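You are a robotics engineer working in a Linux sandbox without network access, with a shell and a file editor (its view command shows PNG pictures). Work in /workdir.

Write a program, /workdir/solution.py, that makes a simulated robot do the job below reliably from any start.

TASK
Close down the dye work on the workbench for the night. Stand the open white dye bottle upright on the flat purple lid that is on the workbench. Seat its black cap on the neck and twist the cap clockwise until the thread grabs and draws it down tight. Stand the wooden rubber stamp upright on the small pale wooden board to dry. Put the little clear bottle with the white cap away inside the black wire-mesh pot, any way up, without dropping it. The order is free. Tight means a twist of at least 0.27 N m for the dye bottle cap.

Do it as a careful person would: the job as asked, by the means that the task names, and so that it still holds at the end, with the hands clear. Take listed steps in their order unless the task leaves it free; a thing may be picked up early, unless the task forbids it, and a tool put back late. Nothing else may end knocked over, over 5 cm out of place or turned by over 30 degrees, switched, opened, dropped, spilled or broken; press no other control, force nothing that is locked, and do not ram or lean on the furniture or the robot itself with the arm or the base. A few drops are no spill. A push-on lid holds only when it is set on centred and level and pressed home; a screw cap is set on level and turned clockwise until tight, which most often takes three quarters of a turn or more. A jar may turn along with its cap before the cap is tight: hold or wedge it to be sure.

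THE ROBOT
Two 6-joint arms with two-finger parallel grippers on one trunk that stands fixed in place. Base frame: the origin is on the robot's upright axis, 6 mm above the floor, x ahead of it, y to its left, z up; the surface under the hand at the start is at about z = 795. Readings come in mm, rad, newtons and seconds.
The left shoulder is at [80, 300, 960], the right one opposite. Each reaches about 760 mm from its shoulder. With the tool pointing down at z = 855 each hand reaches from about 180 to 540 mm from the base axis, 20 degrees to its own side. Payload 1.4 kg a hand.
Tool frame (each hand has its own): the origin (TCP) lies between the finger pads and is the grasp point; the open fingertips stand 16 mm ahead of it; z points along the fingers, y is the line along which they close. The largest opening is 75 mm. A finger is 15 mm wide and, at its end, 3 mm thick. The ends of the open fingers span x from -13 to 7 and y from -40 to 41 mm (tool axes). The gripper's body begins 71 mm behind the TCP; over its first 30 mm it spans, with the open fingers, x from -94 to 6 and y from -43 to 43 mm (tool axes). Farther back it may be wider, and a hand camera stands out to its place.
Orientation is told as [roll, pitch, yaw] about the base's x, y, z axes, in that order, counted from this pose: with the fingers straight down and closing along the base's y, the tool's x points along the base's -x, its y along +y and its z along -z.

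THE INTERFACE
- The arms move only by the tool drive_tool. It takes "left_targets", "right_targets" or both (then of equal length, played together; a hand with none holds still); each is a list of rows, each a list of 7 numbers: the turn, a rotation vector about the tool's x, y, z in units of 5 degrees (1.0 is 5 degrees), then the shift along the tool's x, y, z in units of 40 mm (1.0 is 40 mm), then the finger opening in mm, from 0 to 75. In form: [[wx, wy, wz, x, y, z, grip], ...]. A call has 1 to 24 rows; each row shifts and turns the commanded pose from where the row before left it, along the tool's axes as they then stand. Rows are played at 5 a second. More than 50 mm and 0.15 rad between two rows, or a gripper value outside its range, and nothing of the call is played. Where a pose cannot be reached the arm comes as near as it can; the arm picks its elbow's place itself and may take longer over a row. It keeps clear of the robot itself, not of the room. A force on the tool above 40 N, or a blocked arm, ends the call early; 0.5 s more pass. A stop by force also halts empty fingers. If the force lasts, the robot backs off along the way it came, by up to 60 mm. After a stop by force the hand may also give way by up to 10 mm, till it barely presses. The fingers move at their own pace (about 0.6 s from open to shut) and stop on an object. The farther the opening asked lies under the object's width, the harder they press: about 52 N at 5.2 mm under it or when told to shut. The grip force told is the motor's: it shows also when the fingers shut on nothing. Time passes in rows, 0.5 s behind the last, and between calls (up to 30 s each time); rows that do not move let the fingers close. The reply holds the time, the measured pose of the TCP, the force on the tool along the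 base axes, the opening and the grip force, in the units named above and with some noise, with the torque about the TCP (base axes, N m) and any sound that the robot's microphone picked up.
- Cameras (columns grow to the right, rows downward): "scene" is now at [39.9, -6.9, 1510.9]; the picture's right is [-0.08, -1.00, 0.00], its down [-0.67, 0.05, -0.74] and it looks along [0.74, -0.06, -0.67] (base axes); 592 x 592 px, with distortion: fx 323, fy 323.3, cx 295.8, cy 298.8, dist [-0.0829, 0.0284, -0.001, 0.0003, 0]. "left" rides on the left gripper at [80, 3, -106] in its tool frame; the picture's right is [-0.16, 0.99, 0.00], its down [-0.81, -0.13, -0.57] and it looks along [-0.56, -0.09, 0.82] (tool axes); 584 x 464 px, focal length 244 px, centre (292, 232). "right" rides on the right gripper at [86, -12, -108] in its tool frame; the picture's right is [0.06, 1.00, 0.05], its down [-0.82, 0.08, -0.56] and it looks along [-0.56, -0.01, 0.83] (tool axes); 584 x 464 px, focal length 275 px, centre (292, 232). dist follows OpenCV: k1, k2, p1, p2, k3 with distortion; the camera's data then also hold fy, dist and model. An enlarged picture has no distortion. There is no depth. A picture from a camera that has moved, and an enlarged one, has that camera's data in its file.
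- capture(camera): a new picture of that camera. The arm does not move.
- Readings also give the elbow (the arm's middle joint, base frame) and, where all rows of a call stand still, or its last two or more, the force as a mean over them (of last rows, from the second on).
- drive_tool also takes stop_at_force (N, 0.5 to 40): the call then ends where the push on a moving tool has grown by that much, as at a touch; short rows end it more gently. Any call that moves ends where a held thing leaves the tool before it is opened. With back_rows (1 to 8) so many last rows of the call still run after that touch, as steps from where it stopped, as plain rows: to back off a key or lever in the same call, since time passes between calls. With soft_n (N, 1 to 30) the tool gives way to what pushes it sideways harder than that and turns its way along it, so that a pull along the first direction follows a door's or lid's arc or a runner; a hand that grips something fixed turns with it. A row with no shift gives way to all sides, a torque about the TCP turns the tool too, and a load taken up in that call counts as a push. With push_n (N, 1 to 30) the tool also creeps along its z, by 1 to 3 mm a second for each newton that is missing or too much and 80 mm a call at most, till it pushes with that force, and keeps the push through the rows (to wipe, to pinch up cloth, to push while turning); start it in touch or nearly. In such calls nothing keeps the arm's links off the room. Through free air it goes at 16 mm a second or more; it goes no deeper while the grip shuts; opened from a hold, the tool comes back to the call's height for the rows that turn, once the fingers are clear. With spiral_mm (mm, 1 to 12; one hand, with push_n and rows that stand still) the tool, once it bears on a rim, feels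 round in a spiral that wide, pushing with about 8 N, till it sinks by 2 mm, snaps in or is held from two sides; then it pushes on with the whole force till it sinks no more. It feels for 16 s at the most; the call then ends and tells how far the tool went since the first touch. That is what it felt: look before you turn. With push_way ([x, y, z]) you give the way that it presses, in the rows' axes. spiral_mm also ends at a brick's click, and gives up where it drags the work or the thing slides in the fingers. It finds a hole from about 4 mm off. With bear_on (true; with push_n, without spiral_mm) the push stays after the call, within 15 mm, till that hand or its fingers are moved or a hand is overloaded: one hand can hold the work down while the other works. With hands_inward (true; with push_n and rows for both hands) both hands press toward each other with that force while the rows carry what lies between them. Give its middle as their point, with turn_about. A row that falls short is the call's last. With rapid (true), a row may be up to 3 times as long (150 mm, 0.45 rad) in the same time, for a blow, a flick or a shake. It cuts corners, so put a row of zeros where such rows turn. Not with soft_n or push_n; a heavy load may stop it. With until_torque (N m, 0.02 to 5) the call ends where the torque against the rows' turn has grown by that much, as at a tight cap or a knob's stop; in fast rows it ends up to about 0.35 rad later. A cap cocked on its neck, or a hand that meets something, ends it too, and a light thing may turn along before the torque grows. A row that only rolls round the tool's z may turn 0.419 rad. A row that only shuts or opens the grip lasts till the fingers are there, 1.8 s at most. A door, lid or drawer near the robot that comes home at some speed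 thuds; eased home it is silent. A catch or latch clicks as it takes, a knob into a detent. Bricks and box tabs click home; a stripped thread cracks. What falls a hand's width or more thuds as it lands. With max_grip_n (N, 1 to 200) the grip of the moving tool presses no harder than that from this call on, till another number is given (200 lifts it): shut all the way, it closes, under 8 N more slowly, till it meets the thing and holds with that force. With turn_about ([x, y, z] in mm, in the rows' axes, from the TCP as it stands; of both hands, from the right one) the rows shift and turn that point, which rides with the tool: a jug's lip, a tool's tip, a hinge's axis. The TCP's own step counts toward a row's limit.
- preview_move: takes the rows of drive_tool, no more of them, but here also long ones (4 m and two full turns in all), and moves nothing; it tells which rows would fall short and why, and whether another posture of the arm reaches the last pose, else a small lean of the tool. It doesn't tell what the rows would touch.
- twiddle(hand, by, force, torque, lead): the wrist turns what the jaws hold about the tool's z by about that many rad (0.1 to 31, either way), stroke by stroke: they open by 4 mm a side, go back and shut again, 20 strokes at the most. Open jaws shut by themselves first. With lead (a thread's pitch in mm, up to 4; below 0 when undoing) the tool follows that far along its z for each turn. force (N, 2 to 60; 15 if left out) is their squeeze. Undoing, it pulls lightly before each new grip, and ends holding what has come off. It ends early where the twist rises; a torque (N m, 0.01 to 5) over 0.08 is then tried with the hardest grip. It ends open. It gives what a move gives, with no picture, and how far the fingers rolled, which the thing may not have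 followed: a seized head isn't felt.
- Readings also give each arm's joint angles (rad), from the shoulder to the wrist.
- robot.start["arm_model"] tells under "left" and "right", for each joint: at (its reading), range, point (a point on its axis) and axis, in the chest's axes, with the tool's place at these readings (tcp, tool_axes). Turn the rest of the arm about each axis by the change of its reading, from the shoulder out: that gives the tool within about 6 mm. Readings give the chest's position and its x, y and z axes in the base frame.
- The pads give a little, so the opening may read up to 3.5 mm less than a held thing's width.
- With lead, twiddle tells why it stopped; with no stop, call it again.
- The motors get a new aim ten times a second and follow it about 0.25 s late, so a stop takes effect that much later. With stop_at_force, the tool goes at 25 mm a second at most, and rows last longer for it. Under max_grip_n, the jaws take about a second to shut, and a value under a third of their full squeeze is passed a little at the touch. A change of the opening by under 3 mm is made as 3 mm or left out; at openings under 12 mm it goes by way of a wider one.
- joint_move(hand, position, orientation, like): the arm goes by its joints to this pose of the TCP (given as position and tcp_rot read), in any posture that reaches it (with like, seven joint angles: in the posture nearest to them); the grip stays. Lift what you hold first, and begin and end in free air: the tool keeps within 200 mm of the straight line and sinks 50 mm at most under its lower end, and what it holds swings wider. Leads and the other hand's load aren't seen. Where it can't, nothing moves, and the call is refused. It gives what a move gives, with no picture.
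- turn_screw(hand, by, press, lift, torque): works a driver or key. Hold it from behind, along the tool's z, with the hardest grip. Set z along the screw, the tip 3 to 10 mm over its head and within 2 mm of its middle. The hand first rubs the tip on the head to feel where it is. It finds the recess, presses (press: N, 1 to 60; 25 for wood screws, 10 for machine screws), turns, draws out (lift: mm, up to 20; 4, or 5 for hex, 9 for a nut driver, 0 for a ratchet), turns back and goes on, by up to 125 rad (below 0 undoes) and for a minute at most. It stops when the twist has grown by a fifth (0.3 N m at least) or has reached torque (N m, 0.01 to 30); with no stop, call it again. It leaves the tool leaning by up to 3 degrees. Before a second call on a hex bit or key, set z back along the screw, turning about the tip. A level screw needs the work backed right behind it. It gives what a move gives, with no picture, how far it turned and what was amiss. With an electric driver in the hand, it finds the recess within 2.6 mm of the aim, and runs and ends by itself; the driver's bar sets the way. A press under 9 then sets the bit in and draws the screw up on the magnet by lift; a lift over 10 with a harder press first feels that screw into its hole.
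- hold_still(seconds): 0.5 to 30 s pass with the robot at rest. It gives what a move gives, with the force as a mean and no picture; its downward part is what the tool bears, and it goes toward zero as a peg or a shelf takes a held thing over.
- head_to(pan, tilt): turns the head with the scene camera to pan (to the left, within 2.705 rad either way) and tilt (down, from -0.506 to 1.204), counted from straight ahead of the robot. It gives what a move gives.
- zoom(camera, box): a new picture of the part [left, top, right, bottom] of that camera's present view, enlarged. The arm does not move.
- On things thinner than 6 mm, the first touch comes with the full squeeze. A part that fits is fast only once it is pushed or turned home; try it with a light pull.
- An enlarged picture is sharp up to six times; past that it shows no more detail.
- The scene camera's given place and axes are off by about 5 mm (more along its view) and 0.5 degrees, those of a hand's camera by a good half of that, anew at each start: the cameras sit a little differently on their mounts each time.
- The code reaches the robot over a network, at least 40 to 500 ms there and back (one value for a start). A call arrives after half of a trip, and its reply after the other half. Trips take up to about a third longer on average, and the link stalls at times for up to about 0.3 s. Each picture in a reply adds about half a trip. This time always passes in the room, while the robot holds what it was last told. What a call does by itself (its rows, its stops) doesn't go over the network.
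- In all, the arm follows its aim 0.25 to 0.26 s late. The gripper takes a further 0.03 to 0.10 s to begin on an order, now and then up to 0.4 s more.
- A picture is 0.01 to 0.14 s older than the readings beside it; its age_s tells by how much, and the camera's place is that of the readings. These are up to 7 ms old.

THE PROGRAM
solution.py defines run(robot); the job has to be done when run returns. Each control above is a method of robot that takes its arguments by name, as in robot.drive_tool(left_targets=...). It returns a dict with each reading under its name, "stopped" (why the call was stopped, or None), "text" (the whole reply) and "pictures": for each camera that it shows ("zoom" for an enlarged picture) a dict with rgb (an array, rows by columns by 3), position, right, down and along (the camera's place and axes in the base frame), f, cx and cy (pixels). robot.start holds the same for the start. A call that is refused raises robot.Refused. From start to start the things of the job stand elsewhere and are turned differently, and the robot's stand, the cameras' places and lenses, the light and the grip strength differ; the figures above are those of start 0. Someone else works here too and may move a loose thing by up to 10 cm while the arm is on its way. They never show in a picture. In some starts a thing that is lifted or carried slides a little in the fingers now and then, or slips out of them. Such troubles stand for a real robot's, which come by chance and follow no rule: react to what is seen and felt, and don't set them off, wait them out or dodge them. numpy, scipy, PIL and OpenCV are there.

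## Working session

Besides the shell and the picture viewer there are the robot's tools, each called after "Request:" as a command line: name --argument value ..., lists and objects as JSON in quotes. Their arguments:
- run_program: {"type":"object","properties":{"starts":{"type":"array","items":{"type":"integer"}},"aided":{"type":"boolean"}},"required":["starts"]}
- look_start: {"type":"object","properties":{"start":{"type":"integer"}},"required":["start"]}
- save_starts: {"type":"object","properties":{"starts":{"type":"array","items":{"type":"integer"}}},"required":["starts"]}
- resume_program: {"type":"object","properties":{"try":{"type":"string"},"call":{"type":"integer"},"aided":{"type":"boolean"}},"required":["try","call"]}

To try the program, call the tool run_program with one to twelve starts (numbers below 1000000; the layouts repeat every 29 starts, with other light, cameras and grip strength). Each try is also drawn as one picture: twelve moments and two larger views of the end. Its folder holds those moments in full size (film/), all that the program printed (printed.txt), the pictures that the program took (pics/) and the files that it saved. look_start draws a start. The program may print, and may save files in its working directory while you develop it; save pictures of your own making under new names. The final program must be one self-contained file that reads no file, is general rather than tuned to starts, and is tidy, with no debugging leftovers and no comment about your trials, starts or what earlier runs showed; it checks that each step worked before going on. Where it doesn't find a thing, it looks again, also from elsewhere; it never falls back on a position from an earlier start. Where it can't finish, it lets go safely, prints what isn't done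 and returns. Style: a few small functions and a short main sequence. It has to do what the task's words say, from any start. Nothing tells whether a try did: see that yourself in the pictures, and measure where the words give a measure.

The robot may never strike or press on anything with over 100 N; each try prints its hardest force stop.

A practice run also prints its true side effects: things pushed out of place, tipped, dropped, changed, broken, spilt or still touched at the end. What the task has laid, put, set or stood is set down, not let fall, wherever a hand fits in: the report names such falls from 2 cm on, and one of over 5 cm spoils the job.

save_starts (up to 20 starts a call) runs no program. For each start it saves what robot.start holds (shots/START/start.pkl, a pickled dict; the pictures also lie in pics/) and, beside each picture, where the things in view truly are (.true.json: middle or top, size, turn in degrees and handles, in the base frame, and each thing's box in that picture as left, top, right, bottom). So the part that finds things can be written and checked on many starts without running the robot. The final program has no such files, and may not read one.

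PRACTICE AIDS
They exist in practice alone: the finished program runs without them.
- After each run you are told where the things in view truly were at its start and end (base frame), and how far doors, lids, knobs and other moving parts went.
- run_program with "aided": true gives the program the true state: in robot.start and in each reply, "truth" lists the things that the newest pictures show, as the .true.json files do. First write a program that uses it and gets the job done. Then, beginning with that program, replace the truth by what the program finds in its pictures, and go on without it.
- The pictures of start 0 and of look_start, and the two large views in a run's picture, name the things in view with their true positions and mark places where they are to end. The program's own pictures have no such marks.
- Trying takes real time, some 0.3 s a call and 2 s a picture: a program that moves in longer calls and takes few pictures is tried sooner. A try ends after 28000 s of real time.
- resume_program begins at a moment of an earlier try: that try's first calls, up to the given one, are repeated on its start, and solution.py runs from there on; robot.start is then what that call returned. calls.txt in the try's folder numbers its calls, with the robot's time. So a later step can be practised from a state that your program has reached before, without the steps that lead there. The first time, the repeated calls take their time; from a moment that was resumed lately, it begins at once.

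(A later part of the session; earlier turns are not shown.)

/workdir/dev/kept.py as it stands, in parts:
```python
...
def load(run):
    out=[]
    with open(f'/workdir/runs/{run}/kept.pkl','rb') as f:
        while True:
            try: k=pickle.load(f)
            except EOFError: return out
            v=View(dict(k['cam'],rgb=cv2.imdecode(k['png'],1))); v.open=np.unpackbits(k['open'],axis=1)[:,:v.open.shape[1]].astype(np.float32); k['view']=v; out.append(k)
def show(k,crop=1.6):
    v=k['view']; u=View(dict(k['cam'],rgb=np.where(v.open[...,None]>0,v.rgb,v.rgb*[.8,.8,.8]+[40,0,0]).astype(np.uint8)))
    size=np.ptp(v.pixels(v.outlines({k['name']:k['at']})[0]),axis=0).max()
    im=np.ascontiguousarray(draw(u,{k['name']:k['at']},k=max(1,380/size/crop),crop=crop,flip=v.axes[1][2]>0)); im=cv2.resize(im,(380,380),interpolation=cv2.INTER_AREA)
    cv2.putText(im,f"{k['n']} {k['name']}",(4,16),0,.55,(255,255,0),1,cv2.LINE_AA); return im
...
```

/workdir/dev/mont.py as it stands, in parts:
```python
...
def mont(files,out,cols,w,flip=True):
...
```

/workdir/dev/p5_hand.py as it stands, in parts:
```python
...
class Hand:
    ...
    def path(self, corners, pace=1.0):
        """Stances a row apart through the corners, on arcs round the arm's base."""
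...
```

```bash
cd /workdir/dev; cat p2_shapes.py p3_view.py p4_survey.py devlog.py kept.py
```

```text
from p1_geometry import *  #dev


# -------------------------------------------------------------------- shapes

class Solid:
    """A profile of (height, radius) points swept round a point or a rectangle.

    lines: the heights at which a crease or a printed line runs round it.
    """

    def __init__(self, profile, half_sides=(0, 0), lines=(), step=3):
        levels = [np.array(profile[:1], float)]
        for a, b in zip(profile, profile[1:]):
            levels.append(np.linspace(a, b, int(abs(b[0] - a[0]) / step) + 2)[1:])
        height, radius = np.vstack(levels).T
        spine, self.outward = self.section(half_sides, radius.max())
        self.points = spine + radius[:, None, None] * self.outward + height[:, None, None] * UP
        self.middles = (self.points[1:] + self.points[:-1]) / 2
        self.normals = unit(np.diff(height)[:, None, None] * self.outward - np.diff(radius)[:, None, None] * UP)
        self.lined = np.isin(height[1:-1], lines)[:, None]

    @staticmethod
    def section(half_sides, radius):
        corners = np.array([[1, 1, 0], [-1, 1, 0], [-1, -1, 0], [1, -1, 0], [1, 1, 0]]) * [*half_sides, 0]
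        spine, angles = [], []
        for k in range(4):
            arc = np.linspace(k, k + 1, int(radius * 0.6) + 1, endpoint=False)
            side = np.linspace(corners[k], corners[k + 1], int(norm(corners[k + 1] - corners[k]) / 4))
            spine += [corners[k]] * len(arc) + list(side)
            angles += list(arc) + [k + 1] * len(side)
        return np.array(spine), heading(np.array(angles) * np.pi / 2)

    def edges(self, eye):
        """Points of the outline and the lines that the eye sees, and the directions across them."""
        facing = np.sum(self.normals * (eye - self.middles), -1)
        front = facing > 0
        ring = (front[1:] != front[:-1]) | (self.lined & front[1:])
        rims = self.points[1:-1]
        across_rims = np.cross(np.cross(UP, self.outward), eye - rims)
        flank = front != np.roll(front, 1, 1)
        share = (np.abs(facing) / (np.abs(facing - np.roll(facing, 1, 1)) + 1e-9))[..., None]
        flanks, across_flanks = (a + share * (np.roll(a, 1, 1) - a) for a in (self.middles, self.normals))
        return np.vstack([rims[ring], flanks[flank]]), np.vstack([across_rims[ring], across_flanks[flank]])


Kind = namedtuple("Kind", "solids height radius half_sides", defaults=[(0, 0)])
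NECK = [(102, 28), (109, 26.8), (116, 24.5), (122, 19), (126.5, 13.2), (142, 13.2), (142, 0)]
KINDS = {
    "dye": Kind([Solid([(0, 0), (0, 23.5), (1.4, 26.7), (4.6, 28.1), (25, 28.1), (78, 28.1), (91, 28.1), *NECK],
                       lines=(25, 78, 91, 126.5, 142))], 142, 28),
    "neck": Kind([Solid(NECK, lines=(126.5, 142), step=0.7)], 142, 28),
    "clear": Kind([Solid([(0, 0), (0, 16), (2, 21.5), (7, 23), (25, 23), (48, 21.6), (65, 21.6), (85, 23.3),
                          (112, 23.3), (120, 21.6), (126, 16.5), (131, 11.7), (139.5, 11.7), (139.5, 14.2),
                          (152, 14.2), (152, 0)], lines=(152,))], 152, 24),
    "cap": Kind([Solid([(0, 0), (0, 16.4), (13.8, 16.4), (14.6, 16), (15, 15.2), (15, 0)], lines=(14.6,))], 15, 17),
    "pot": Kind([Solid([(0, 0), (0, 39), (8.5, 39.6), (8.5, 0)]), Solid([(30, 39.5), (80, 39.5)]),
                 Solid([(92.5, 38), (92.5, 40.3), (98, 40.3), (98, 38), (92.5, 38), (92.5, 40.3)])], 98, 41),
    "stamp": Kind([Solid([(5, 0), (5, 3), (15.5, 3), (15.5, 0)], (27.9, 12.3)),
                   Solid([(22, 8.5), (34, 7), (45, 10.3), (55, 14.7), (62, 15.8), (68, 14.8), (73, 11.4), (76.5, 7),
                          (78, 0)])], 78, 4, (28, 12)),
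    "lid": Kind([Solid([(0, 0), (0, 6), (8, 6), (19, 3), (19, 0)], (52.8, 43), lines=(19,))], 20, 6, (53, 43)),
    "board": Kind([Solid([(0, 0), (0, 1), (8.8, 1), (8.8, 0)], (28.9, 53.9), lines=(8.8,))], 9, 1, (29, 54)),
}


def outline(name, at, eye):
    """The edge points of a thing at a pose, and the directions across them."""
    parts = [solid.edges(moved(inv(at), eye)) for solid in KINDS[name].solids]
    points, across = (np.vstack(part) for part in zip(*parts))
    return moved(at, points), across @ at[:3, :3].T


def skin(name, at):
    """Points all over a thing at a pose."""
    return moved(at, np.vstack([solid.points.reshape(-1, 3) for solid in KINDS[name].solids]))
from p2_shapes import *  #dev


# ------------------------------------------------------------------ pictures

class View:
    """A picture with its camera, to which shapes are fitted."""

    def __init__(self, picture):
        self.rgb = picture["rgb"]
        self.eye = np.array(picture["position"], float)
        self.axes = np.array([picture["right"], picture["down"], picture["along"]], float)
        self.focal = picture["f"]
        self.centre = np.array([picture["cx"], picture["cy"]]) - 0.5
        self.shade = np.log(cv2.GaussianBlur(self.rgb.astype(np.float32), (0, 0), 0.8) + 25)
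        slope_u, slope_v = (cv2.Scharr(self.shade, -1, *order, scale=1 / 32) for order in ((1, 0), (0, 1)))
        self.slopes = np.dstack([np.sum(slope_u ** 2 - slope_v ** 2, -1), np.sum(2 * slope_u * slope_v, -1),
                                 np.sum(slope_u ** 2 + slope_v ** 2, -1)])
        self.open = np.ones(self.rgb.shape[:2], np.float32)

    def reduced(self, times):
        """The same view with fewer pixels."""
        rgb, mask = (cv2.resize(a, None, fx=1 / times, fy=1 / times, interpolation=cv2.INTER_AREA) for a in (self.rgb, self.open))
        cx, cy = (self.centre + 0.5) / times
        view = View(dict(zip(("right", "down", "along"), self.axes), position=self.eye, rgb=rgb, f=self.focal / times, cx=cx, cy=cy))
        view.open = cv2.erode(mask, np.ones((5, 5)))
        return view

    def pixels(self, points):
        seen = (np.asarray(points, float) - self.eye) @ self.axes.T
        return self.centre + self.focal * seen[..., :2] / np.maximum(seen[..., 2:], 1.0)

    def hide(self, points):
        """Leaves the part of the picture that these points span out of all fits."""
        hull = cv2.convexHull(np.clip(self.pixels(points), -5000, 5000).astype(np.int32))
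        cv2.polylines(cv2.fillConvexPoly(self.open, hull, 0), [hull], True, 0, 6)

    def on_level(self, pixels, height):
        """Where the rays through the pixels meet a level plane."""
        rays = (np.asarray(pixels) - self.centre) / self.focal @ self.axes[:2] + self.axes[2]
        return self.eye + rays * (height - self.eye[2]) / rays[..., 2:]

    @staticmethod
    def sample(image, pixels):
        return cv2.remap(image, np.clip(pixels, -9, 9999).astype(np.float32), None, cv2.INTER_LINEAR)

    def edge_strength(self, pixels, across):
        """How steeply the picture changes at the pixels, as far as it does so in the given directions."""
        double_cos, double_sin, power = np.moveaxis(self.sample(self.slopes, pixels), -1, 0)
        u, v = across[..., 0], across[..., 1]
        agreement = ((u * u - v * v) * double_cos + 2 * u * v * double_sin) / (power + 1e-9)
        return np.sqrt(power) * np.maximum(agreement, 0) ** 4 * self.sample(self.open, pixels)

    def outlines(self, things):
        points, across = (np.vstack(part) for part in zip(*(outline(*thing, self.eye) for thing in things.items())))
        return points, unit(across @ self.axes[:2].T)

    def match(self, things, shifts):
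        """For each shift of the things, the share of their outline that lies on edges."""
        points, across = self.outlines(things)
        pixels = self.pixels(points + shifts[:, None])
        strength = self.edge_strength(pixels, across)
        seen = self.sample(self.open, pixels).sum(1)
        return np.sum(strength / (strength + 0.03), 1) / np.maximum(seen, 0.5 * len(points))

    def fit(self, things, pivot, play, reaches=(4, 4, 3, 3, 2, 2, 1.5, 1.5, 1.2, 1.2)):
        """The motion that lays the things' outlines on the picture's edges.

        play: how far it is expected to turn about the pivot and to shift, along the base axes.
        """
        state = np.zeros(6)
        for reach in reaches:
            motion = pose(state[3:]) @ about(pivot, state[:3])
            points, across = self.outlines({name: motion @ at for name, at in things.items()})
            pixels = self.pixels(points)
            steps = np.arange(-3 * reach, 3 * reach + 0.1, 0.5)
            strength = self.edge_strength(pixels[:, None] + steps[:, None] * across[:, None], across[:, None])
            left, middle, right = strength[:, :-2], strength[:, 1:-1], strength[:, 2:]
            peaks = steps[1:-1] + 0.25 * (right - left) / np.maximum(2 * middle - left - right, 1e-9)
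            odds = (middle > left) * (middle >= right) * middle ** 2 / (middle ** 2 + 0.04 ** 2)
            odds = odds * np.exp(-0.5 * (steps[1:-1] / reach) ** 2)
            miss = np.sum(odds * peaks, 1) / (odds.sum(1) + 1e-9)
            weight = odds.sum(1) / (odds.sum(1) + 0.3) / (2 * reach) ** 2
            nudges = [np.cross(axis, points - pivot - state[3:]) for axis in np.eye(3)] + list(np.eye(3))
            effect = np.stack([np.sum((self.pixels(points + 1e-3 * n) - pixels) * across, 1) for n in nudges], 1)
            effect *= 1e3 * play
            wanted = miss + effect @ (state / play)
            state = play * np.linalg.solve(effect.T * weight @ effect + np.eye(6), effect.T @ (weight * wanted))
        return pose(state[3:]) @ about(pivot, state[:3])
from p3_view import *  #dev


# -------------------------------------------------------------------- survey

def disc(radius, height, rim=False):
    ring = heading(np.arange(24) * np.pi / 12) * radius
    return (ring if rim else np.vstack([ring, ring[::2] * 0.6, ring[::6] * 0.2])) + height * UP


# Each thing's colour, the points that show it from above, and the turn after which it looks the same.
BADGES = {"dye": ("white", disc(18, 108), 0), "clear": ("white", disc(11, 151), 0), "cap": ("dark", disc(13, 10), 0),
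          "pot": ("dark", disc(39, 95, rim=True), 0), "stamp": ("orange", disc(12, 60), np.pi),
          "lid": ("purple", disc(40, 19), np.pi), "board": ("pale", disc(25, 9), np.pi)}
STANDING = np.array([1e-4, 1e-4, 0.1, 12, 12, 12])
STILL = np.zeros((1, 3))


def top_view(tiles, level):
    """Joins pictures of the head camera into one that looks straight down, 1 px a mm at that level."""
    eye, ahead = tiles[0].eye, heading(bearing(tiles[0].axes[2]))
    camera = dict(position=eye, right=np.cross(ahead, UP), down=-ahead, along=-UP, f=eye[2] - level, cx=750, cy=1150)
    rgb, filled = np.zeros((860, 1500, 3)), np.zeros((860, 1500), bool)
    points = View(dict(camera, rgb=rgb[:9, :9])).on_level(np.indices(filled.shape)[::-1].transpose(1, 2, 0), level)
    for tile in tiles:
        pixels = tile.pixels(points)
        part, inside = tile.sample(tile.rgb, pixels), tile.sample(tile.open, pixels) > 0.999
        shared = inside & filled
        rgb[inside] = part[inside] * (rgb[shared].sum(0) + 1) / (part[shared].sum(0) + 1)
        filled |= inside
    view = View(dict(camera, rgb=rgb))
    view.open = cv2.erode(filled.astype(np.float32), np.ones((7, 7)))
    return view


def colours(view):
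    """Masks of the colours in a top view, judged against the bench's wood."""
    shade = view.shade[view.open > 0]
    warmth = shade[:, 0] - shade[:, 2]
    low, high = np.percentile(warmth, [50, 90])
    red, green, blue = np.moveaxis(view.shade - np.median(shade[(warmth > low) & (warmth < high)], 0), -1, 0)
    light, cool, tint = (red + green + blue) / 3, blue - red, green - (red + blue) / 2
    masks = {"white": (light > 0.15) & (cool > 0.08), "dark": (light < -0.3) & (cool > 0.05), "purple": tint < -0.25,
             "orange": (light > -0.3) & (cool < -0.13), "pale": (light > 0.1) & (cool < 0.12) & (tint > -0.1),
             "wood": (light > -0.5) & (light < 0.2) & (np.abs(cool - 0.02) < 0.2) & (np.abs(tint) < 0.1)}
    return {name: mask * view.open for name, mask in masks.items()}


def best_fit(view, name, places, yaws, tries=4):
    """The best match and pose of an upright thing near one of the places."""
    cells = np.unique(np.floor(places[:, :2] / 50), axis=0, return_inverse=True)[1].ravel()
    starts = []
    for cell in np.unique(cells):
        group = places[cells == cell]
        middle = group.mean(0)
        scores = np.array([view.match({name: pose(middle, yaw * UP)}, group - middle) for yaw in yaws])
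        turn, place = np.unravel_index(scores.argmax(), scores.shape)
        starts.append((scores.max(), pose(group[place], yaws[turn] * UP)))
    starts.sort(key=lambda start: -start[0])
    fits = [view.fit({name: at}, at[:3, 3], STANDING) @ at for _, at in starts[:tries]]
    return max([(view.match({name: at}, STILL)[0], at) for at in fits] + [(0, None)], key=lambda fit: fit[0])


def search(view, masks, name, places):
    """The best match and pose of a thing among the places that show its colour."""
    colour, badge, period = BADGES[name]
    for points, share in ((badge[:24:6], 0.45), (badge, 0.7)):
        shown = [view.sample(masks[colour], view.pixels(part[:, None] + points)).mean(1)
                 for part in np.array_split(places, len(places) // 20000 + 1) if len(part)]
        places = places[np.concatenate(shown + [[]]) > share]
    return best_fit(view, name, places, np.arange(0, period + 0.01, rad(6))) if len(places) else (0, None)


def wood_rim(wood):
    """The corners of the bench's top in the picture, in clockwise order."""
    wood = cv2.morphologyEx(wood.astype(np.uint8), cv2.MORPH_OPEN, np.ones((15, 15)))
    top = max(cv2.findContours(wood, cv2.RETR_EXTERNAL, cv2.CHAIN_APPROX_SIMPLE)[0], key=cv2.contourArea)
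    return cv2.approxPolyDP(cv2.convexHull(top), 8, True)[:, 0]


# dev logging
_LOG = open("log.txt", "w")
np.set_printoptions(precision=1, suppress=True, linewidth=220)
_SHORT = {'small bottle':'clear','pen pot':'pot','dye bottle':'dye','roller box lid':'lid','dye bottle cap':'cap','rubber stamp':'stamp','test board':'board'}
def log(*a):
    print(*[round(float(x), 2) if isinstance(x, (float, np.floating)) else x for x in a], file=_LOG, flush=True)
class Spy:
    def __init__(s, robot): s._r = robot; s.start = robot.start; s.Refused = robot.Refused; s.n = 0; s.truth = {}; s.shown = {}; _SPY.append(s)
    def __getattr__(s, name):
        def call(**k):
            r = getattr(s._r, name)(**k); s.n += 1
            for h in ('left', 'right'):
                if h + '_targets' in k or k.get('hand') == h:
                    o = {a: b for a, b in k.items() if not a.endswith('targets')}
                    extra = [l for l in r['text'].split('\n') if not l.startswith(('left_', 'right_', 'time', 'chest', 'head', 'left joints', 'right joints'))]
                    log(f"  #{s.n} t{r['time']} {h[0]} n{len(k.get(h + '_targets', []))}", np.array(r[h + '_position']), np.degrees(r[h + '_tcp_rot']), 'F', np.array(r[h + '_contact_force']), 'T', r[h + '_torque'], 'g', r[h + '_opening'], r[h + '_finger_force'], o or '', extra or '')
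            if name in ('capture', 'zoom'):
                news = []
                for t in r.get('truth') or []:
                    n = _SHORT.get(t['name'])
                    if n:
                        s.truth[n] = t; d = f"{n}{[int(x) for x in t['centre']]} y{t.get('yaw')} t{t.get('tilt')}"
                        if s.shown.get(n) != d: s.shown[n] = d; news.append(d)
                log(f"  #{s.n} {name} {k['camera']}", *news)
            return r
        return call
import pickle, os
_KEPT = []
def keep(view, name, at, expected):
    _KEPT.append(dict(n=_SPY[0].n, name=name, at=at.copy(), expected=expected.copy(), open=np.packbits(view.open > 0, axis=1), png=cv2.imencode('.png', view.rgb)[1],
                      cam=dict(position=view.eye, right=view.axes[0], down=view.axes[1], along=view.axes[2], f=view.focal, cx=view.centre[0] + .5, cy=view.centre[1] + .5)))
    with open('kept.pkl', 'ab') as f: pickle.dump(_KEPT.pop(), f)
_SPY = []
def checkpoint(tag, *objs):
    log('CHECKPOINT', tag, _SPY[0].n)
    pickle.dump((_SPY[0].n, _SPY[0].start, [(type(o).__name__, {k: ((v.eye, v.axes) if k == 'head' else v) for k, v in o.__dict__.items() if k != 'robot'}) for o in objs]), open(f'cp_{tag}.pkl', 'wb'))
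def restore(robot, path):
    robot.n, robot.start, objs = pickle.load(open('/workdir/runs/' + path, 'rb')); out = []
    for cls, d in objs:
        o = object.__new__(globals()[cls]); o.__dict__.update(d); o.robot = robot; out.append(o)
        if 'head' in d: o.head = namedtuple('H', 'eye axes')(*d['head'])
    return out
import sys
from dbg import *
def load(run):
    out=[]
    with open(f'/workdir/runs/{run}/kept.pkl','rb') as f:
        while True:
            try: k=pickle.load(f)
            except EOFError: return out
            v=View(dict(k['cam'],rgb=cv2.imdecode(k['png'],1))); v.open=np.unpackbits(k['open'],axis=1)[:,:v.open.shape[1]].astype(np.float32); k['view']=v; out.append(k)
def show(k,crop=1.6):
    v=k['view']; u=View(dict(k['cam'],rgb=np.where(v.open[...,None]>0,v.rgb,v.rgb*[.8,.8,.8]+[40,0,0]).astype(np.uint8)))
    size=np.ptp(v.pixels(v.outlines({k['name']:k['at']})[0]),axis=0).max()
    im=np.ascontiguousarray(draw(u,{k['name']:k['at']},k=max(1,380/size/crop),crop=crop,flip=v.axes[1][2]>0)); im=cv2.resize(im,(380,380),interpolation=cv2.INTER_AREA)
    cv2.putText(im,f"{k['n']} {k['name']}",(4,16),0,.55,(255,255,0),1,cv2.LINE_AA); return im
if __name__=='__main__':
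    K=load(sys.argv[1]); sel=sys.argv[2:]
    ims=[show(k) for k in K if not sel or str(k['n']) in sel or k['name'] in sel]
    mont(ims,'/tmp/m.png',min(len(ims),4),380 if len(ims)<=8 else 300)
```

```bash
cd /workdir/dev; ls ../runs | tail -40; ./lg 028_start141 "PLAN|SETBACK|sight|displ|lowered|survey" 200 | tail -60
```

```text
021_start4
021_start7
021_start8
022_start10
023_start34
023_start35
023_start37
023_start38
023_start39
023_start40
023_start41
023_start54
024_start101
024_start103
024_start104
024_start105
024_start106
024_start107
024_start108
024_start96
025_start107
026_start105
026_start109
026_start110
026_start111
026_start113
026_start115
026_start116
026_start125
026_start127
026_start135
027_start109
028_start118
028_start129
028_start130
028_start131
028_start132
028_start138
028_start140
028_start141
displ board 0.0 0.0 [0. 0. 0.]
lowered -1.21
survey False lid[559.5 -119.8 0. ] board[627.1 55.8 0. ] pot[566. -492.1 0. ] stamp[626.8 49.1 9. ] dye[548.4 -353.3 0. ] clear[635.1 126. 0. ] cap[614. -260.3 0. ]
PLAN dye None 0.04 right [548.4 -353.3 881.6] [-6.2 56. ] [504.8 -220.7 881.6] [10.1 56. ]
sight dye 0.68 [-7.2 -9.9 10.5] shift [-8.2 9.4 -23.2]
sight dye 0.7 [0.8 -0.7 -0.5] shift [-9. 10.1 -22.7]
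lowered 0.19
survey False lid[559.5 -119.8 0. ] board[627.1 55.8 0. ] pot[566. -492.1 0. ] stamp[626.8 49.1 9. ] dye[507.7 -227.3 0. ] clear[635.1 126. 0. ] cap[614. -273.5 0. ]
PLAN cap 23.81 [611.4 -276.6 813.6] [50.7 41. ]
sight cap 0.86 [11.1 6.2 -15.7] shift [-20.1 3.9 -7.1]
sight cap 0.84 [-0.5 5.8 3.1] shift [-19.6 -2. -10.1]
sight dye 0.72 [-1.7 5.5 4.8] shift [-16.1 4.8 0. ]
sight dye 0.53 [-0.7 0.7 1.5] shift [-15.4 4.2 -1.5]
sight cap 0.81 [3.4 3.4 -0.1] shift [-16.6 1.4 -11.5]
sight cap 0.77 [0.7 1.2 -0.7] shift [-17.4 0.2 -10.8]
sight cap 0.74 [1.2 1.8 -0.6] shift [-18.6 -1.6 -10.3]
survey True lid[559.5 -119.8 0. ] board[627.1 55.8 0. ] pot[566. -492.1 0. ] stamp[626.9 49. 9. ] dye[512.7 -225.4 0. ] clear[635.1 126. 0. ]
PLAN dye lid 0.01 right [512.7 -225.4 881.6] [9.4 56. ] [559.5 -119.8 901.6] [19.8 56. ]
sight dye 0.66 [-14.2 -6.4 14.2] shift [-4.4 4.9 -24.4]
sight dye 0.64 [0. 0.7 -0.7] shift [-4.4 4.2 -23.7]
displ lid 0.82 0.79 [-0.1 -0.1 -0. ]
lowered 0.34
survey True lid[559.6 -119.9 0. ] board[627.1 55.8 0. ] pot[566. -492.1 0. ] stamp[626.8 49.1 9. ] dye[561.2 -120.2 20. ] clear[635.2 126.1 0. ]
PLAN clear pot 0.42 right [635.2 126.1 941.6] [36.5 71. ] [566. -492.1 945.6] [-20.8 71. ]
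sight pot 0.78 [4.2 -12.3 -2.8] shift [-8.6 16.5 -20.9]
sight clear 0.6 [-7.1 16.6 6.2] shift [-1.5 -0.1 -27.1]
sight clear 0.62 [0.1 0.7 0.2] shift [-1.6 -0.8 -27.4]
displ clear 0.35 0.38 [7.4 -9.9 0. ]
displ pot 0.88 0.76 [-0.6 0.3 0. ]
lowered 92.34
SETBACK the clear does not come to rest at the right height
survey True lid[559.6 -119.9 0. ] board[627.1 55.8 0. ] pot[566.2 -492.2 0. ] stamp[626.9 49.1 9. ] dye[561.2 -120.2 20. ] clear[644.8 113.4 0. ]
PLAN clear pot 0.6 right [644.8 113.4 941.6] [35.3 74. ] [566.2 -492.2 945.6] [-20.8 74. ]
sight pot 0.79 [-4.5 -16.2 5.3] shift [-10.3 14.3 -20.7]
sight clear 0.65 [-10.2 14. 7. ] shift [-0.1 0.3 -27.7]
sight clear 0.62 [1.1 1. 0.2] shift [-1.2 -0.7 -27.9]
displ clear 0.33 0.35 [8.3 -3.9 0. ]
displ pot 0.88 0.75 [-0.6 0.2 0. ]
lowered 94.96
SETBACK the clear does not come to rest at the right height
survey True lid[559.6 -119.9 0. ] board[627. 55.3 0. ] pot[566.2 -492.4 0. ] stamp[626.8 48.6 9. ] dye[561.2 -120.2 20. ] clear[652.8 106.5 0. ]
PLAN clear pot 0.66 right [652.8 106.5 941.6] [34.4 74. ] [566.2 -492.4 945.6] [-20.8 74. ]
sight pot 0.77 [-4.8 -15.8 5.6] shift [-9.9 14.7 -21.1]
sight clear 0.59 [-10.3 13.9 6.5] shift [0.4 0.8 -27.6]
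sight clear 0.62 [0.9 1. 0.1] shift [-0.4 -0.2 -27.7]
displ clear 0.32 0.32 [10.2 -11.4 0. ]
displ pot 0.87 0.76 [-0.5 0.3 0. ]
lowered 90.61
SETBACK the clear does not come to rest at the right height
survey True lid[559.6 -119.9 0. ] board[626.9 55. 0. ] pot[566.2 -492.5 0. ] stamp[625.9 47.3 9. ] dye[561.3 -120.2 20. ]
SETBACK the clear is not to be seen
survey True lid[559.6 -119.9 0. ] board[626.9 55. 0. ] pot[566.3 -492.6 0. ] stamp[625.9 47.3 9. ] dye[561.2 -120.2 20. ]
SETBACK the clear is not to be seen
survey True lid[559.6 -119.9 0. ] board[626.9 55. 0. ] pot[566.2 -492.6 0. ] stamp[625.9 47.4 9. ] dye[561.2 -120.2 20. ]
SETBACK the clear is not to be seen
survey True lid[559.6 -120. 0. ] board[626.9 55. 0. ] pot[566.2 -492.6 0. ] stamp[626. 47.4 9. ] dye[561.2 -120.2 20. ]
SETBACK the clear is not to be seen
survey True lid[559.6 -119.9 0. ] board[626.9 55. 0. ] pot[566.2 -492.6 0. ] stamp[625.9 47.3 9. ] dye[561.2 -120.2 20. ]
SETBACK the clear is not to be seen
survey True lid[559.5 -120. 0. ] board[626.9 55. 0. ] pot[566.2 -492.6 0. ] stamp[625.9 47.4 9. ] dye[561.2 -120.2 20. ]
```

```bash
cd /workdir/dev; ls ../runs/028_start141 ../runs/028_start141/pics | head -150 | tr '\n' ' '; ./lg 028_start141 "." 200 | awk '/PLAN clear/{c++} c==1' | grep -v miss | head -70
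```

```text
../runs/028_start141: calls.txt cp_cap1.pkl cp_cap2.pkl cp_clear1.pkl cp_clear2.pkl cp_clear3.pkl cp_clear4.pkl cp_clear5.pkl cp_clear6.pkl cp_clear7.pkl cp_clear8.pkl cp_dye1.pkl cp_over.pkl cp_stamp1.pkl film film.png kept.pkl log.txt pics printed.txt solution.py  ../runs/028_start141/pics: 000_left.json 000_left.png 000_right.json 000_right.png 000_scene.json 000_scene.png 005_zoom.json 005_zoom.png 006_zoom.json 006_zoom.png 008_zoom.json 008_zoom.png 011_left.json 011_left.png 016_right.json 016_right.png 021_left.json 021_left.png 025_left.json 025_left.png 038_zoom.json 038_zoom.png 066_zoom.json 066_zoom.png 067_zoom.json 067_zoom.png 068_zoom.json 068_zoom.png 071_right.json 071_right.png 073_right.json 073_right.png 110_zoom.json 110_zoom.png 111_zoom.json 111_zoom.png 112_zoom.json 112_zoom.png 115_zoom.json 115_zoom.png 118_zoom.json 118_zoom.png 133_left.json 133_left.png 138_left.json 138_left.png 143_zoom.json 143_zoom.png 148_zoom.json 148_zoom.png 162_zoom.json 162_zoom.png 164_zoom.json 164_zoom.png 167_zoom.json 167_zoom.png 169_zoom.json 169_zoom.png 171_zoom.json 171_zoom.png 173_zoom.json 173_zoom.png 177_zoom.json 177_zoom.png 183_zoom.json 183_zoom.png 192_zoom.json 192_zoom.png 201_zoom.json 201_zoom.png 219_zoom.json 219_zoom.png 220_zoom.json 220_zoom.png 221_zoom.json 221_zoom.png 223_right.json 223_right.png 226_right.json 226_right.png 234_zoom.json 234_zoom.png 258_zoom.json 258_zoom.png 259_zoom.json 259_zoom.png 260_zoom.json 260_zoom.png 263_right.json 263_right.png 266_zoom.json 266_zoom.png 268_zoom.json 268_zoom.png 282_zoom.json 282_zoom.png 297_left.json 297_left.png 298_right.json 298_right.png 299_scene.json 299_scene.png 330_zoom.json 330_zoom.png 331_zoom.json 331_zoom.png 332_zoom.json 332_zoom.png 334_left.json 334_left.png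 338_right.json 338_right.png 343_right.json 343_right.png 345_zoom.json 345_zoom.png 347_zoom.json 347_zoom.png 363_zoom.json 363_zoom.png 377_left.json 377_left.png 378_right.json 378_right.png 379_scene.json 379_scene.png PLAN clear pot 0.42 right [635.2 126.1 941.6] [36.5 71. ] [566. -492.1 945.6] [-20.8 71. ]
travel right 5.0 [502. -468. 1003.]
 #224 t412.1 r n22 [505.7 -469.2 1026.7] [-3.6 -55.1 -16.3] F [-1.6 1. -0.5] T [-0.05 -0.05 0.02] g 75.0 0.1 
 #225 capture right
sight pot 0.78 [4.2 -12.3 -2.8] shift [-8.6 16.5 -20.9]
travel right 5.62 [497. -453. 1046.] [462. -2. 1046.] [567. 75. 971.]
 #226 t418.8 r n24 [577.7 56. 994.3] [-7.3 -75.8 43.6] F [-8.2 -5.2 -1. ] T [-0.01 -0.07 0.04] g 60.0 0.1 
 #227 t419.8 r n1 [577.6 56.1 994.4] [-7.3 -75.8 43.6] F [-5.3 -3.9 -0.3] T [-0.01 -0.06 0.06] g 60.0 0.0 
 #228 zoom right
sight clear 0.6 [-7.1 16.6 6.2] shift [-1.5 -0.1 -27.1]
 #229 t422.4 r n5 [603.7 100.5 985.9] [-7.8 -75.9 44.8] F [-6.1 -5.8 -0.2] T [0 -0.06 0.03] g 60.0 0.0 
 #230 zoom right
sight clear 0.62 [0.1 0.7 0.2] shift [-1.6 -0.8 -27.4]
 #231 t425.0 r n6 [636.3 127.4 969.6] [-8.9 -75.8 45.6] F [-11.2 -9.1 -1.2] T [0 -0.02 0.11] g 60.0 0.2 
 #232 t428.8 r n4 [636.4 127.5 969.4] [-8.9 -75.8 45.6] F [-4.5 -2.8 0. ] T [0.01 -0.02 0.01] g 28.8 16.3 {'max_grip_n': 20} 
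 #233 t430.6 r n4 [636.6 125.8 976.9] [-7.8 -74.9 44.3] F [-7.5 -6.9 -3.3] T [0.08 -0.09 0.02] g 28.8 16.3 
 #234 t432.4 r n5 [638.6 125.8 994.5] [-8.1 -75.5 44.8] F [-3.1 -2.1 -1.7] T [0.03 -0.05 -0.02] g 28.8 16.2 
travel right 89.89 [565. 136. 1064.] [625. -359. 1051.] [566. -492. 1071.]
 #235 t435.8 r n8 [577.9 139.3 1069.8] [-8.2 -75.1 53.2] F [12.5 9.2 2.1] T [0.02 -0.02 -0.01] g 28.8 17.0 
 #236 t438.3 r n8 [602.1 60.3 1090.4] [-8.5 -75.2 48.6] F [6. 3.9 2.5] T [-0.06 0.09 0.01] g 28.8 16.1 
 #237 t440.7 r n8 [637.6 -40.2 1087.2] [-8.8 -75.5 40.3] F [5.8 3.5 0.6] T [-0.05 0.07 0.03] g 28.8 16.0 
 #238 t443.2 r n8 [652.9 -138.8 1085.2] [-8.7 -75.6 31.8] F [5.4 1.4 0.8] T [-0.04 0.03 0.01] g 28.8 16.0 
 #239 t445.6 r n8 [651.4 -236.5 1082.8] [-9.2 -75.9 23.9] F [4.2 1.8 -1. ] T [-0.01 0.01 -0.07] g 28.8 16.5 
 #240 t448.6 r n8 [634.5 -329.2 1079. ] [-8.8 -75.9 15.4] F [3.9 -1.3 0.1] T [0.02 0.02 0.04] g 28.8 16.4 
 #241 t451.6 r n8 [604.7 -419.4 1088. ] [-9.5 -76.1 2.5] F [-0.2 -0.7 -1.2] T [-0.03 -0.02 0.07] g 28.8 16.6 
 #242 t453.8 r n7 [569.3 -491.9 1099.9] [-10.2 -76.2 -9.9] F [5.8 -0.9 0.8] T [-0.04 -0.05 0.03] g 28.8 16.8 
 #243 zoom scene
displ clear 0.35 0.38 [7.4 -9.9 0. ]
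displ pot 0.88 0.76 [-0.6 0.3 0. ]
 #244 t456.4 r n3 [568.1 -506.7 1091.3] [-8.5 -75.9 -12.6] F [-3.9 2.3 -2.4] T [-0.03 -0.04 0.04] g 28.8 16.6 
 #245 t458.3 r n3 [573.9 -507.7 1083.2] [-7.7 -75.3 -13. ] F [-4.7 2.9 -2.2] T [0 0 0.02] g 28.8 16.0 
 #246 t460.3 r n3 [577.2 -509.8 1088.1] [-10. -76.8 -10.6] F [-1.8 1. 0.1] T [-0.02 0.02 -0.05] g 28.8 15.9 
 #247 t461.8 r n3 [575.5 -509.3 1083.1] [-9.3 -76. -11.3] F [-0.6 2.5 0.1] T [-0.02 -0.06 -0.06] g 28.8 16.1 
 #248 t463.2 r n3 [574.3 -508.3 1077.5] [-8.9 -75.5 -11.7] F [4.6 -2.2 2. ] T [-0.02 0.09 0.03] g 28.8 16.3 
 #249 t464.7 r n3 [574.4 -508.4 1074.9] [-9.1 -75.7 -11.5] F [1.3 -0.5 2.6] T [0.05 0.11 0.01] g 28.8 16.1 
 #250 t466.4 r n3 [574.4 -508.1 1071.3] [-9.4 -76. -11.2] F [-4.8 1.9 -1. ] T [0.02 -0.07 -0.03] g 28.8 16.0 
 #251 t467.9 r n3 [574.6 -507.9 1069.2] [-9.2 -75.8 -11.3] F [-0.5 -0.1 0.8] T [-0.01 0 -0.01] g 28.8 16.7 
 #252 t469.3 r n3 [574.4 -509.4 1065.4] [-8.5 -75.7 -12.1] F [0.5 0.6 1.9] T [0.05 0.08 -0.03] g 28.8 16.6 
 #253 t470.7 r n3 [574.2 -509.3 1060. ] [-8.7 -75.9 -11.9] F [-2.8 2.8 -0.7] T [0 0.04 -0.06] g 28.8 16.4 
 #254 t472.2 r n3 [574.9 -509.4 1060.2] [-9. -76.3 -11.5] F [-1.7 1. -0.7] T [0.02 -0.01 -0.08] g 28.8 15.9 
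 #255 t473.7 r n3 [575.7 -507.9 1059. ] [-9.1 -76.2 -11.3] F [-5.1 1. 0.5] T [0.05 0.04 0.01] g 28.8 16.4 
 #256 t475.8 r n3 [576. -508.3 1058.8] [-10.4 -76.8 -10.1] F [0.2 -0.6 2.4] T [0.08 0.08 0.03] g 28.8 15.5 
lowered 92.34
SETBACK the clear does not come to rest at the right height
 #257 capture left
 #258 capture right
 #259 capture scene
 #260 t479.1 r n5 [572.8 -508.6 1062. ] [-7.6 -73.7 -13. ] F [-2.8 1.4 -3.1] T [-0.03 -0.09 -0.02] g 28.8 16.4 
 #261 t481.1 r n5 [577.2 -507.6 1075.7] [-9. -75.9 -11.4] F [-2.9 1.6 -3.2] T [0.04 -0.08 0.09] g 28.8 16.5 
 #262 t483.0 r n3 [575.8 -508.8 1084.4] [-9.1 -76.9 -11.3] F [2. -1.2 -2.4] T [0.04 -0.09 0.01] g 28.8 16.0 
travel right 93.54 [623. -363. 1062.] [555. 149. 1061.] [635. 126. 977.]
 #263 t487.0 r n8 [614.2 -426.3 1099.4] [-11.2 -78.6 -21.1] F [-4.2 0.1 -1. ] T [0 -0.02 0.08] g 28.8 16.3 
 #264 t489.4 r n8 [643. -335.5 1081.6] [-8.7 -76.7 -23.5] F [-5.4 -1.2 -1.4] T [0.03 -0.04 -0.04] g 28.8 16.1 
 #265 t491.9 r n8 [659.3 -241.6 1084.9] [-10.6 -76.9 -8.7] F [-5.1 -2.1 -1.6] T [0.03 -0.05 -0.02] g 28.8 16.3 
 #266 t494.6 r n7 [658.3 -159.4 1081.8] [-9.7 -76.1 0.8] F [-5.6 -3. -1.6] T [0.01 -0.03 -0.04] g 28.8 16.0 
 #267 t496.8 r n7 [647.7 -77.4 1082.6] [-8.3 -76.6 9.7] F [-5.2 -2.6 -2.8] T [0.03 -0.04 -0.08] g 28.8 16.2 
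 #268 t499.6 r n7 [624.9 5.5 1084.2] [-9.9 -76.2 22.1] F [-5.9 -3.7 -2.3] T [0.05 -0.09 -0.02] g 28.8 16.0 
 #269 t501.8 r n7 [589.6 86. 1081.1] [-8.6 -75.9 31.2] F [0.2 -0.6 -0.5] T [0.02 0.03 -0.01] g 28.8 15.8 
 #270 t504.0 r n7 [581.8 130.2 1053.6] [-8.3 -74.8 39.6] F [-11.1 -9.3 -2.9] T [0.05 -0.04 -0.01] g 28.8 16.3 
 #271 t506.3 r n7 [644.9 110.3 999.3] [-8.9 -76.2 45.6] F [-11.2 -7.6 -1.2] T [-0.01 0.02 0] g 28.8 16.6 
 #272 t507.7 r n3 [645.3 111.7 1000.2] [-9.3 -76.7 46.1] F [0.7 0.8 1.7] T [-0.05 0.05 -0.03] g 28.5 16.2 
 #273 t509.8 r n3 [645.2 110.1 995.8] [-9.9 -76. 46.7] F [2.8 2.4 1.6] T [-0.1 0.07 -0.04] g 28.5 16.8 
 #274 t511.8 r n3 [644.7 110.8 988.3] [-9.7 -75.8 46.6] F [-8.1 -5.1 -0.2] T [0.03 -0.01 -0.03] g 28.5 16.4 
 #275 t513.5 r n3 [644.3 112.1 985.2] [-9.5 -76.5 46.3] F [9. 6.5 0.9] T [-0.1 0.11 0.07] g 28.5 15.8 
 #276 t516.0 r n3 [646.8 108.3 982.9] [-9.6 -76.4 46.4] F [6.5 3.8 0.4] T [-0.03 0.06 -0.04] g 28.5 16.4 
 #277 t517.7 r n3 [644.1 110.1 976.3] [-8.8 -75.9 45.5] F [-7.9 -6.3 -0.7] T [0.13 -0.02 0.06] g 28.5 16.1 
 #278 t519.6 r n3 [645. 109.5 975.8] [-9.4 -76.3 45.9] F [1.7 0. 0.9] T [-0.04 0.09 0.01] g 28.5 16.2 
 #279 t521.2 r n3 [646.2 109.4 972.7] [-8.9 -76.4 45.4] F [-4.5 -3.5 -0.4] T [0.03 -0.1 -0.03] g 28.5 16.6 
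 #280 t522.7 r n3 [645.1 110.7 970.7] [-8.9 -76.3 45.6] F [-4.5 -3.6 0.4] T [0 -0.06 -0.01] g 28.5 15.9 
 #281 t524.2 r n3 [644.6 112.4 968.5] [-9.9 -76.7 46.8] F [-5.6 -4.8 1.9] T [0.02 0.09 0.05] g 28.5 15.9 
```

```bash
cd /workdir/dev; for r in ../runs/02[3468]_*; do r=$(basename $r); echo "== $r $(./lg $r "PLAN clear|sight pot|sight clear|displ clear|lowered|survey" 200 | awk '/PLAN clear pot/{c++} c==1' | awk '/^PLAN/{printf "%s %s %s ", $5, $9, $10; printf "%s | ", $14} /^sight pot/{printf "pot %s %s %s | ", $8,$9,$10} /^sight clear/{s=$8" "$9" "$10} /^displ/{printf "pick %s | displ %s %s %s %s | ", s, $3,$4,$5,$6} /^lowered/{printf "low %s | ", $2} /^survey/{if(!d){match($0,/pot\[[^]]*\]/); printf "%s ", substr($0,RSTART,RLENGTH); match($0,/clear\[[^]]*\]/); printf "%s", substr($0,RSTART,RLENGTH); d=1}}')"; done
```

```text
== 023_start34 right [31.5 56. 936.2] | pick shift [-2.7 -4.4 | displ 0.73 0.57 [7.6 0.9 | low 0.17 | pot[652.9 -358. 0. ] clear[648.7 -356.9 4. ]
== 023_start35 right [3. 74.] [-17.7 | pick [8.7 -4.4 -16.2] | displ 0.34 0.37 [5.8 6.2 | low -0.52 | pot[641.1 -486.1 0. ] clear[648.4 -480.1 4. ]
== 023_start37 right [20.9 68. 949.1] | pick [4. -1.5 0.8] | displ 0.42 0.51 [2.9 -1.3 | low 2.91 | pot[728.5 -248.9 0. ] clear[730.4 -250. 4. ]
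== 023_start38 left [1.2 74. 947.9] | pot[541.1 -259.6 0. ] right [-1.7 53. 943.9] | left [-48.5 74. 943.9] | 
== 023_start39 right [31.2 53. 949.1] | pick [2.2 -13.4 -11.4] | displ 0.66 0.44 [-3.2 8.6 | low 1.31 | pot[532. -415.8 0. ] clear[538.4 -416.8 4. ]
== 023_start40 right [36. 53.] [-17.8 | pick [-11.1 -1.9 7.6] | displ 0.46 0.51 [6.4 -2.5 | low -0.69 | pot[497.4 -439.9 0. ] clear[497.9 -440.5 4. ]
== 023_start41 right [34. 56.] [3.8 | pick [-8.5 2.1 -5.3] | displ 0.54 0.36 [6.6 2.3 | low -0.64 | pot[643.6 -261. 0. ] clear[641.4 -259.7 4. ]
== 023_start54 right [36.4 68. 951.1] | pick [-9.6 -1.1 -20.5] | displ 0.41 0.44 [13.3 -4.5 | low 0.5 | pot[566.7 -494.5 0. ] clear[565.7 -490.3 4. ]
== 024_start101 right [6.2 53. 946.5] | pick [-14.7 2.8 -1.5] | displ 0.16 0.18 [4.7 6. | low 2.92 | pot[335.5 -717.4 0. ] clear[339. -711.8 4. ]
== 024_start103 right ] [30.1 -414.4 | pick [-2.7 3.3 2.1] | displ 0.74 0.46 [3. -4.3 | low -1.31 | pot[563.7 -414.3 0. ] clear[560.2 -411. 4. ]
== 024_start104 right [32.6 56. 950.8] | pick [7.1 -3.3 1.6] | displ 0.4 0.46 [9.1 -16.4 | low -2.91 | pot[562.8 -368.2 0. ] clear[563.1 -367.6 4. ]
== 024_start105 right [24.1 56. 950.3] | pick [-0.4 -6.6 -5.4] | displ 0.56 0.59 [5.5 4.2 | low -3.07 | pot[644.5 -329.7 0. ] clear[648.1 -330.7 4. ]
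== 024_start106 right [-23.2 56. 944.3] | pick [-14.9 23.1 -6.6] | displ 0.0 0.14 [-36.8 14.2 | low 92.04 | pot[97.4 -695.4 0. ] clear[682.2 -296.2 0. ]
== 024_start107 right [20.8 53. 939.6] | pick [-3.8 4.2 3.7] | displ 0.72 0.53 [6.5 -7.4 | low 2.2 | pot[584.3 -484.4 0. ] clear[586.2 -485.6 4. ]
== 024_start108 right [28.1 53. 946.2] | pick [0.4 -1.3 -17.6] | displ 0.72 0.47 [1.2 -5.2 | low -1.83 | pot[536.7 -399.7 0. ] clear[535.2 -397.3 4. ]
== 024_start96 right [30.9 53. 956.4] | pick [11.2 -3.8 -13.2] | displ 0.44 0.42 [2.3 5.3 | low -0.16 | pot[547.8 -257.7 0. ] clear[544.7 -259.4 4. ]
== 026_start105 right [24.2 53. 950.3] | pot [1.5 -4.1 -1.7] | pick [0.9 -8.3 -4.4] | displ 0.66 0.54 [-0.8 1.8 | low 2.31 | pot[644.4 -329.6 0. ] clear[646.6 -332.4 4. ]
== 026_start109 right [1.7 53. 955.2] | pot [-20.8 3.6 8.7] | pick [2. 1.7 12.1] | displ 0.17 0.22 [-15.2 -2.3 | low 2.55 | pot[82.1 -772.1 0. ] clear[82.9 -783.8 4. ]
== 026_start110 right [43.9 53. 952.8] | pot shift [0.3 2.1 | pick [-2.3 -1.9 -17.2] | displ 0.65 0.48 [0.9 -2.1 | low -1.17 | pot[513.9 -413.6 0. ] clear[513.8 -416.8 4. ]
== 026_start111 right [35.1 59. 945.6] | pot [-6.8 -1.5 10.3] | pick [-13.9 3.6 6.7] | displ 0.59 0.55 [3.4 1.5 | low 1.36 | pot[652.1 -387.7 0. ] clear[655.8 -389. 4. ]low 1.29 | 
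== 026_start113 right ] [17. 940. | pot [-3.6 11. 0.9] | pick [-5.2 5.1 -0.7] | displ 0.73 0.51 [1.8 2.4 | low 4.11 | pot[654. -416.9 0. ] clear[657.3 -417.5 4. ]
== 026_start115 right [31.7 59. 958.1] | pot [4.6 1.8 3.6] | pick [1.2 5.3 3.4] | displ 0.73 0.48 [2.8 -2.4 | low 1.49 | pot[658.3 -452.6 0. ] clear[655. -452.8 4. ]
== 026_start116 right [13. 53.] [-10.9 | pot [-2.6 -0.4 0.8] | pick [-4.7 -5. -1.3] | displ 0.65 0.62 [1.2 2.5 | low 0.42 | pot[594.2 -402.8 0. ] clear[597.2 -404. 4. ]
== 026_start125 right [32.3 53. 952.1] | pot shift [-0.2 -3.2 | pick [6. -5.3 -19.7] | displ 0.37 0.4 [3.8 0.7 | low 5.43 | pot[531.2 -258.3 0. ] clear[529.1 -259.5 4. ]
== 026_start127 right [36.7 53. 941.6] | pot [-6.7 0.8 4.2] | pick shift [-5.7 2.6 | displ 0.44 0.5 [2.5 1.8 | low 2.92 | pot[496.3 -433.9 0. ] clear[494.6 -435. 4. ]
== 026_start135 right [-1.7 53. 952.4] | pot [-2. -15.3 -3.2] | pick [10. -10.4 0.9] | displ 0.0 0.29 [-21.8 22.2 | low -1.44 | pot[110.5 -716. 0. ] clear[113.3 -721.8 4. ]
== 028_start118 right [32.2 53. 952.1] | pot [4.1 -3.1 -8.2] | pick [9.8 -11.4 -14.4] | displ 0.32 0.34 [2.7 2.9 | low 5.87 | pot[535.8 -365.2 0. ] clear[546.7 -364.2 4. ]
== 028_start129 right [8.2 53. 945.9] | pot [-1.6 4.3 -7.3] | pick [1.9 -4.8 -6.7] | displ 0.0 0.24 [4.4 21.1 | low -4.73 | pot[246.5 -739. 0. ] clear[247.7 -743.9 4. ]
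== 028_start130 right ] [5. 949. | pot shift [-2.9 -2.1 | pick [9.1 -12.8 -0.9] | displ 0.23 0.24 [8.6 -10.7 | low -1.04 | pot[349.7 -730.1 0. ] clear[358.2 -739.6 4. ]
== 028_start131 right [31.1 71. 956.5] | pot [-0.6 7.5 9.2] | pick [-3.5 9.2 11.8] | displ 0.4 0.5 [5.7 -0.3 | low -1.97 | pot[714.5 -199.1 0. ] clear[710.4 -199.4 4. ]
== 028_start132 right ] [30.8 -321. | pot [-10.9 -2.3 1.7] | pick shift [-10.1 -4.9 | displ 0.65 0.53 [2.8 1.4 | low 4.43 | pot[548.2 -321. 0. ] clear[548.8 -322.2 4. ]
== 028_start138 right [-3.9 53. 953.5] | pot [-20. 13.5 11.4] | pick [-10.3 5.1 13.3] | displ 0.12 0.28 [-24.4 -3.2 | low 5.3 | pot[85.6 -774.8 0. ] clear[85.7 -785. 4. ]low 2.31 | 
== 028_start140 right [23.2 59. 949.6] | pot [-8.1 -3.2 15. | pick [-7.7 -2.9 10.4] | displ 0.56 0.51 [-0.7 -0.5 | low 0.54 | pot[657.5 -384.5 0. ] clear[664.1 -385.7 4. ]
== 028_start141 right [36.5 71. 945.6] | pot [-8.6 16.5 -20.9] | pick [-1.6 -0.8 -27.4] | displ 0.35 0.38 [7.4 -9.9 | low 92.34 | pot[566.2 -492.2 0. ] clear[644.8 113.4 0. ]
```

```bash
cd /workdir/dev; cat > t27.py <<'E'
import glob,os
from kept import *
ims=[]
for r in sorted(glob.glob('/workdir/runs/02[68]_*')):
    r=os.path.basename(r)
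    for k in load(r):
        if k['name']=='clear' and k['view'].eye[2]>1400:
            im=show(k,1.5); cv2.putText(im,r[-3:],(300,16),0,.55,(255,255,0),1); ims.append(im)
print(len(ims))
mont(ims[:20],'/tmp/m.png',5,300)
E
python3 t27.py
```

```text
20
```

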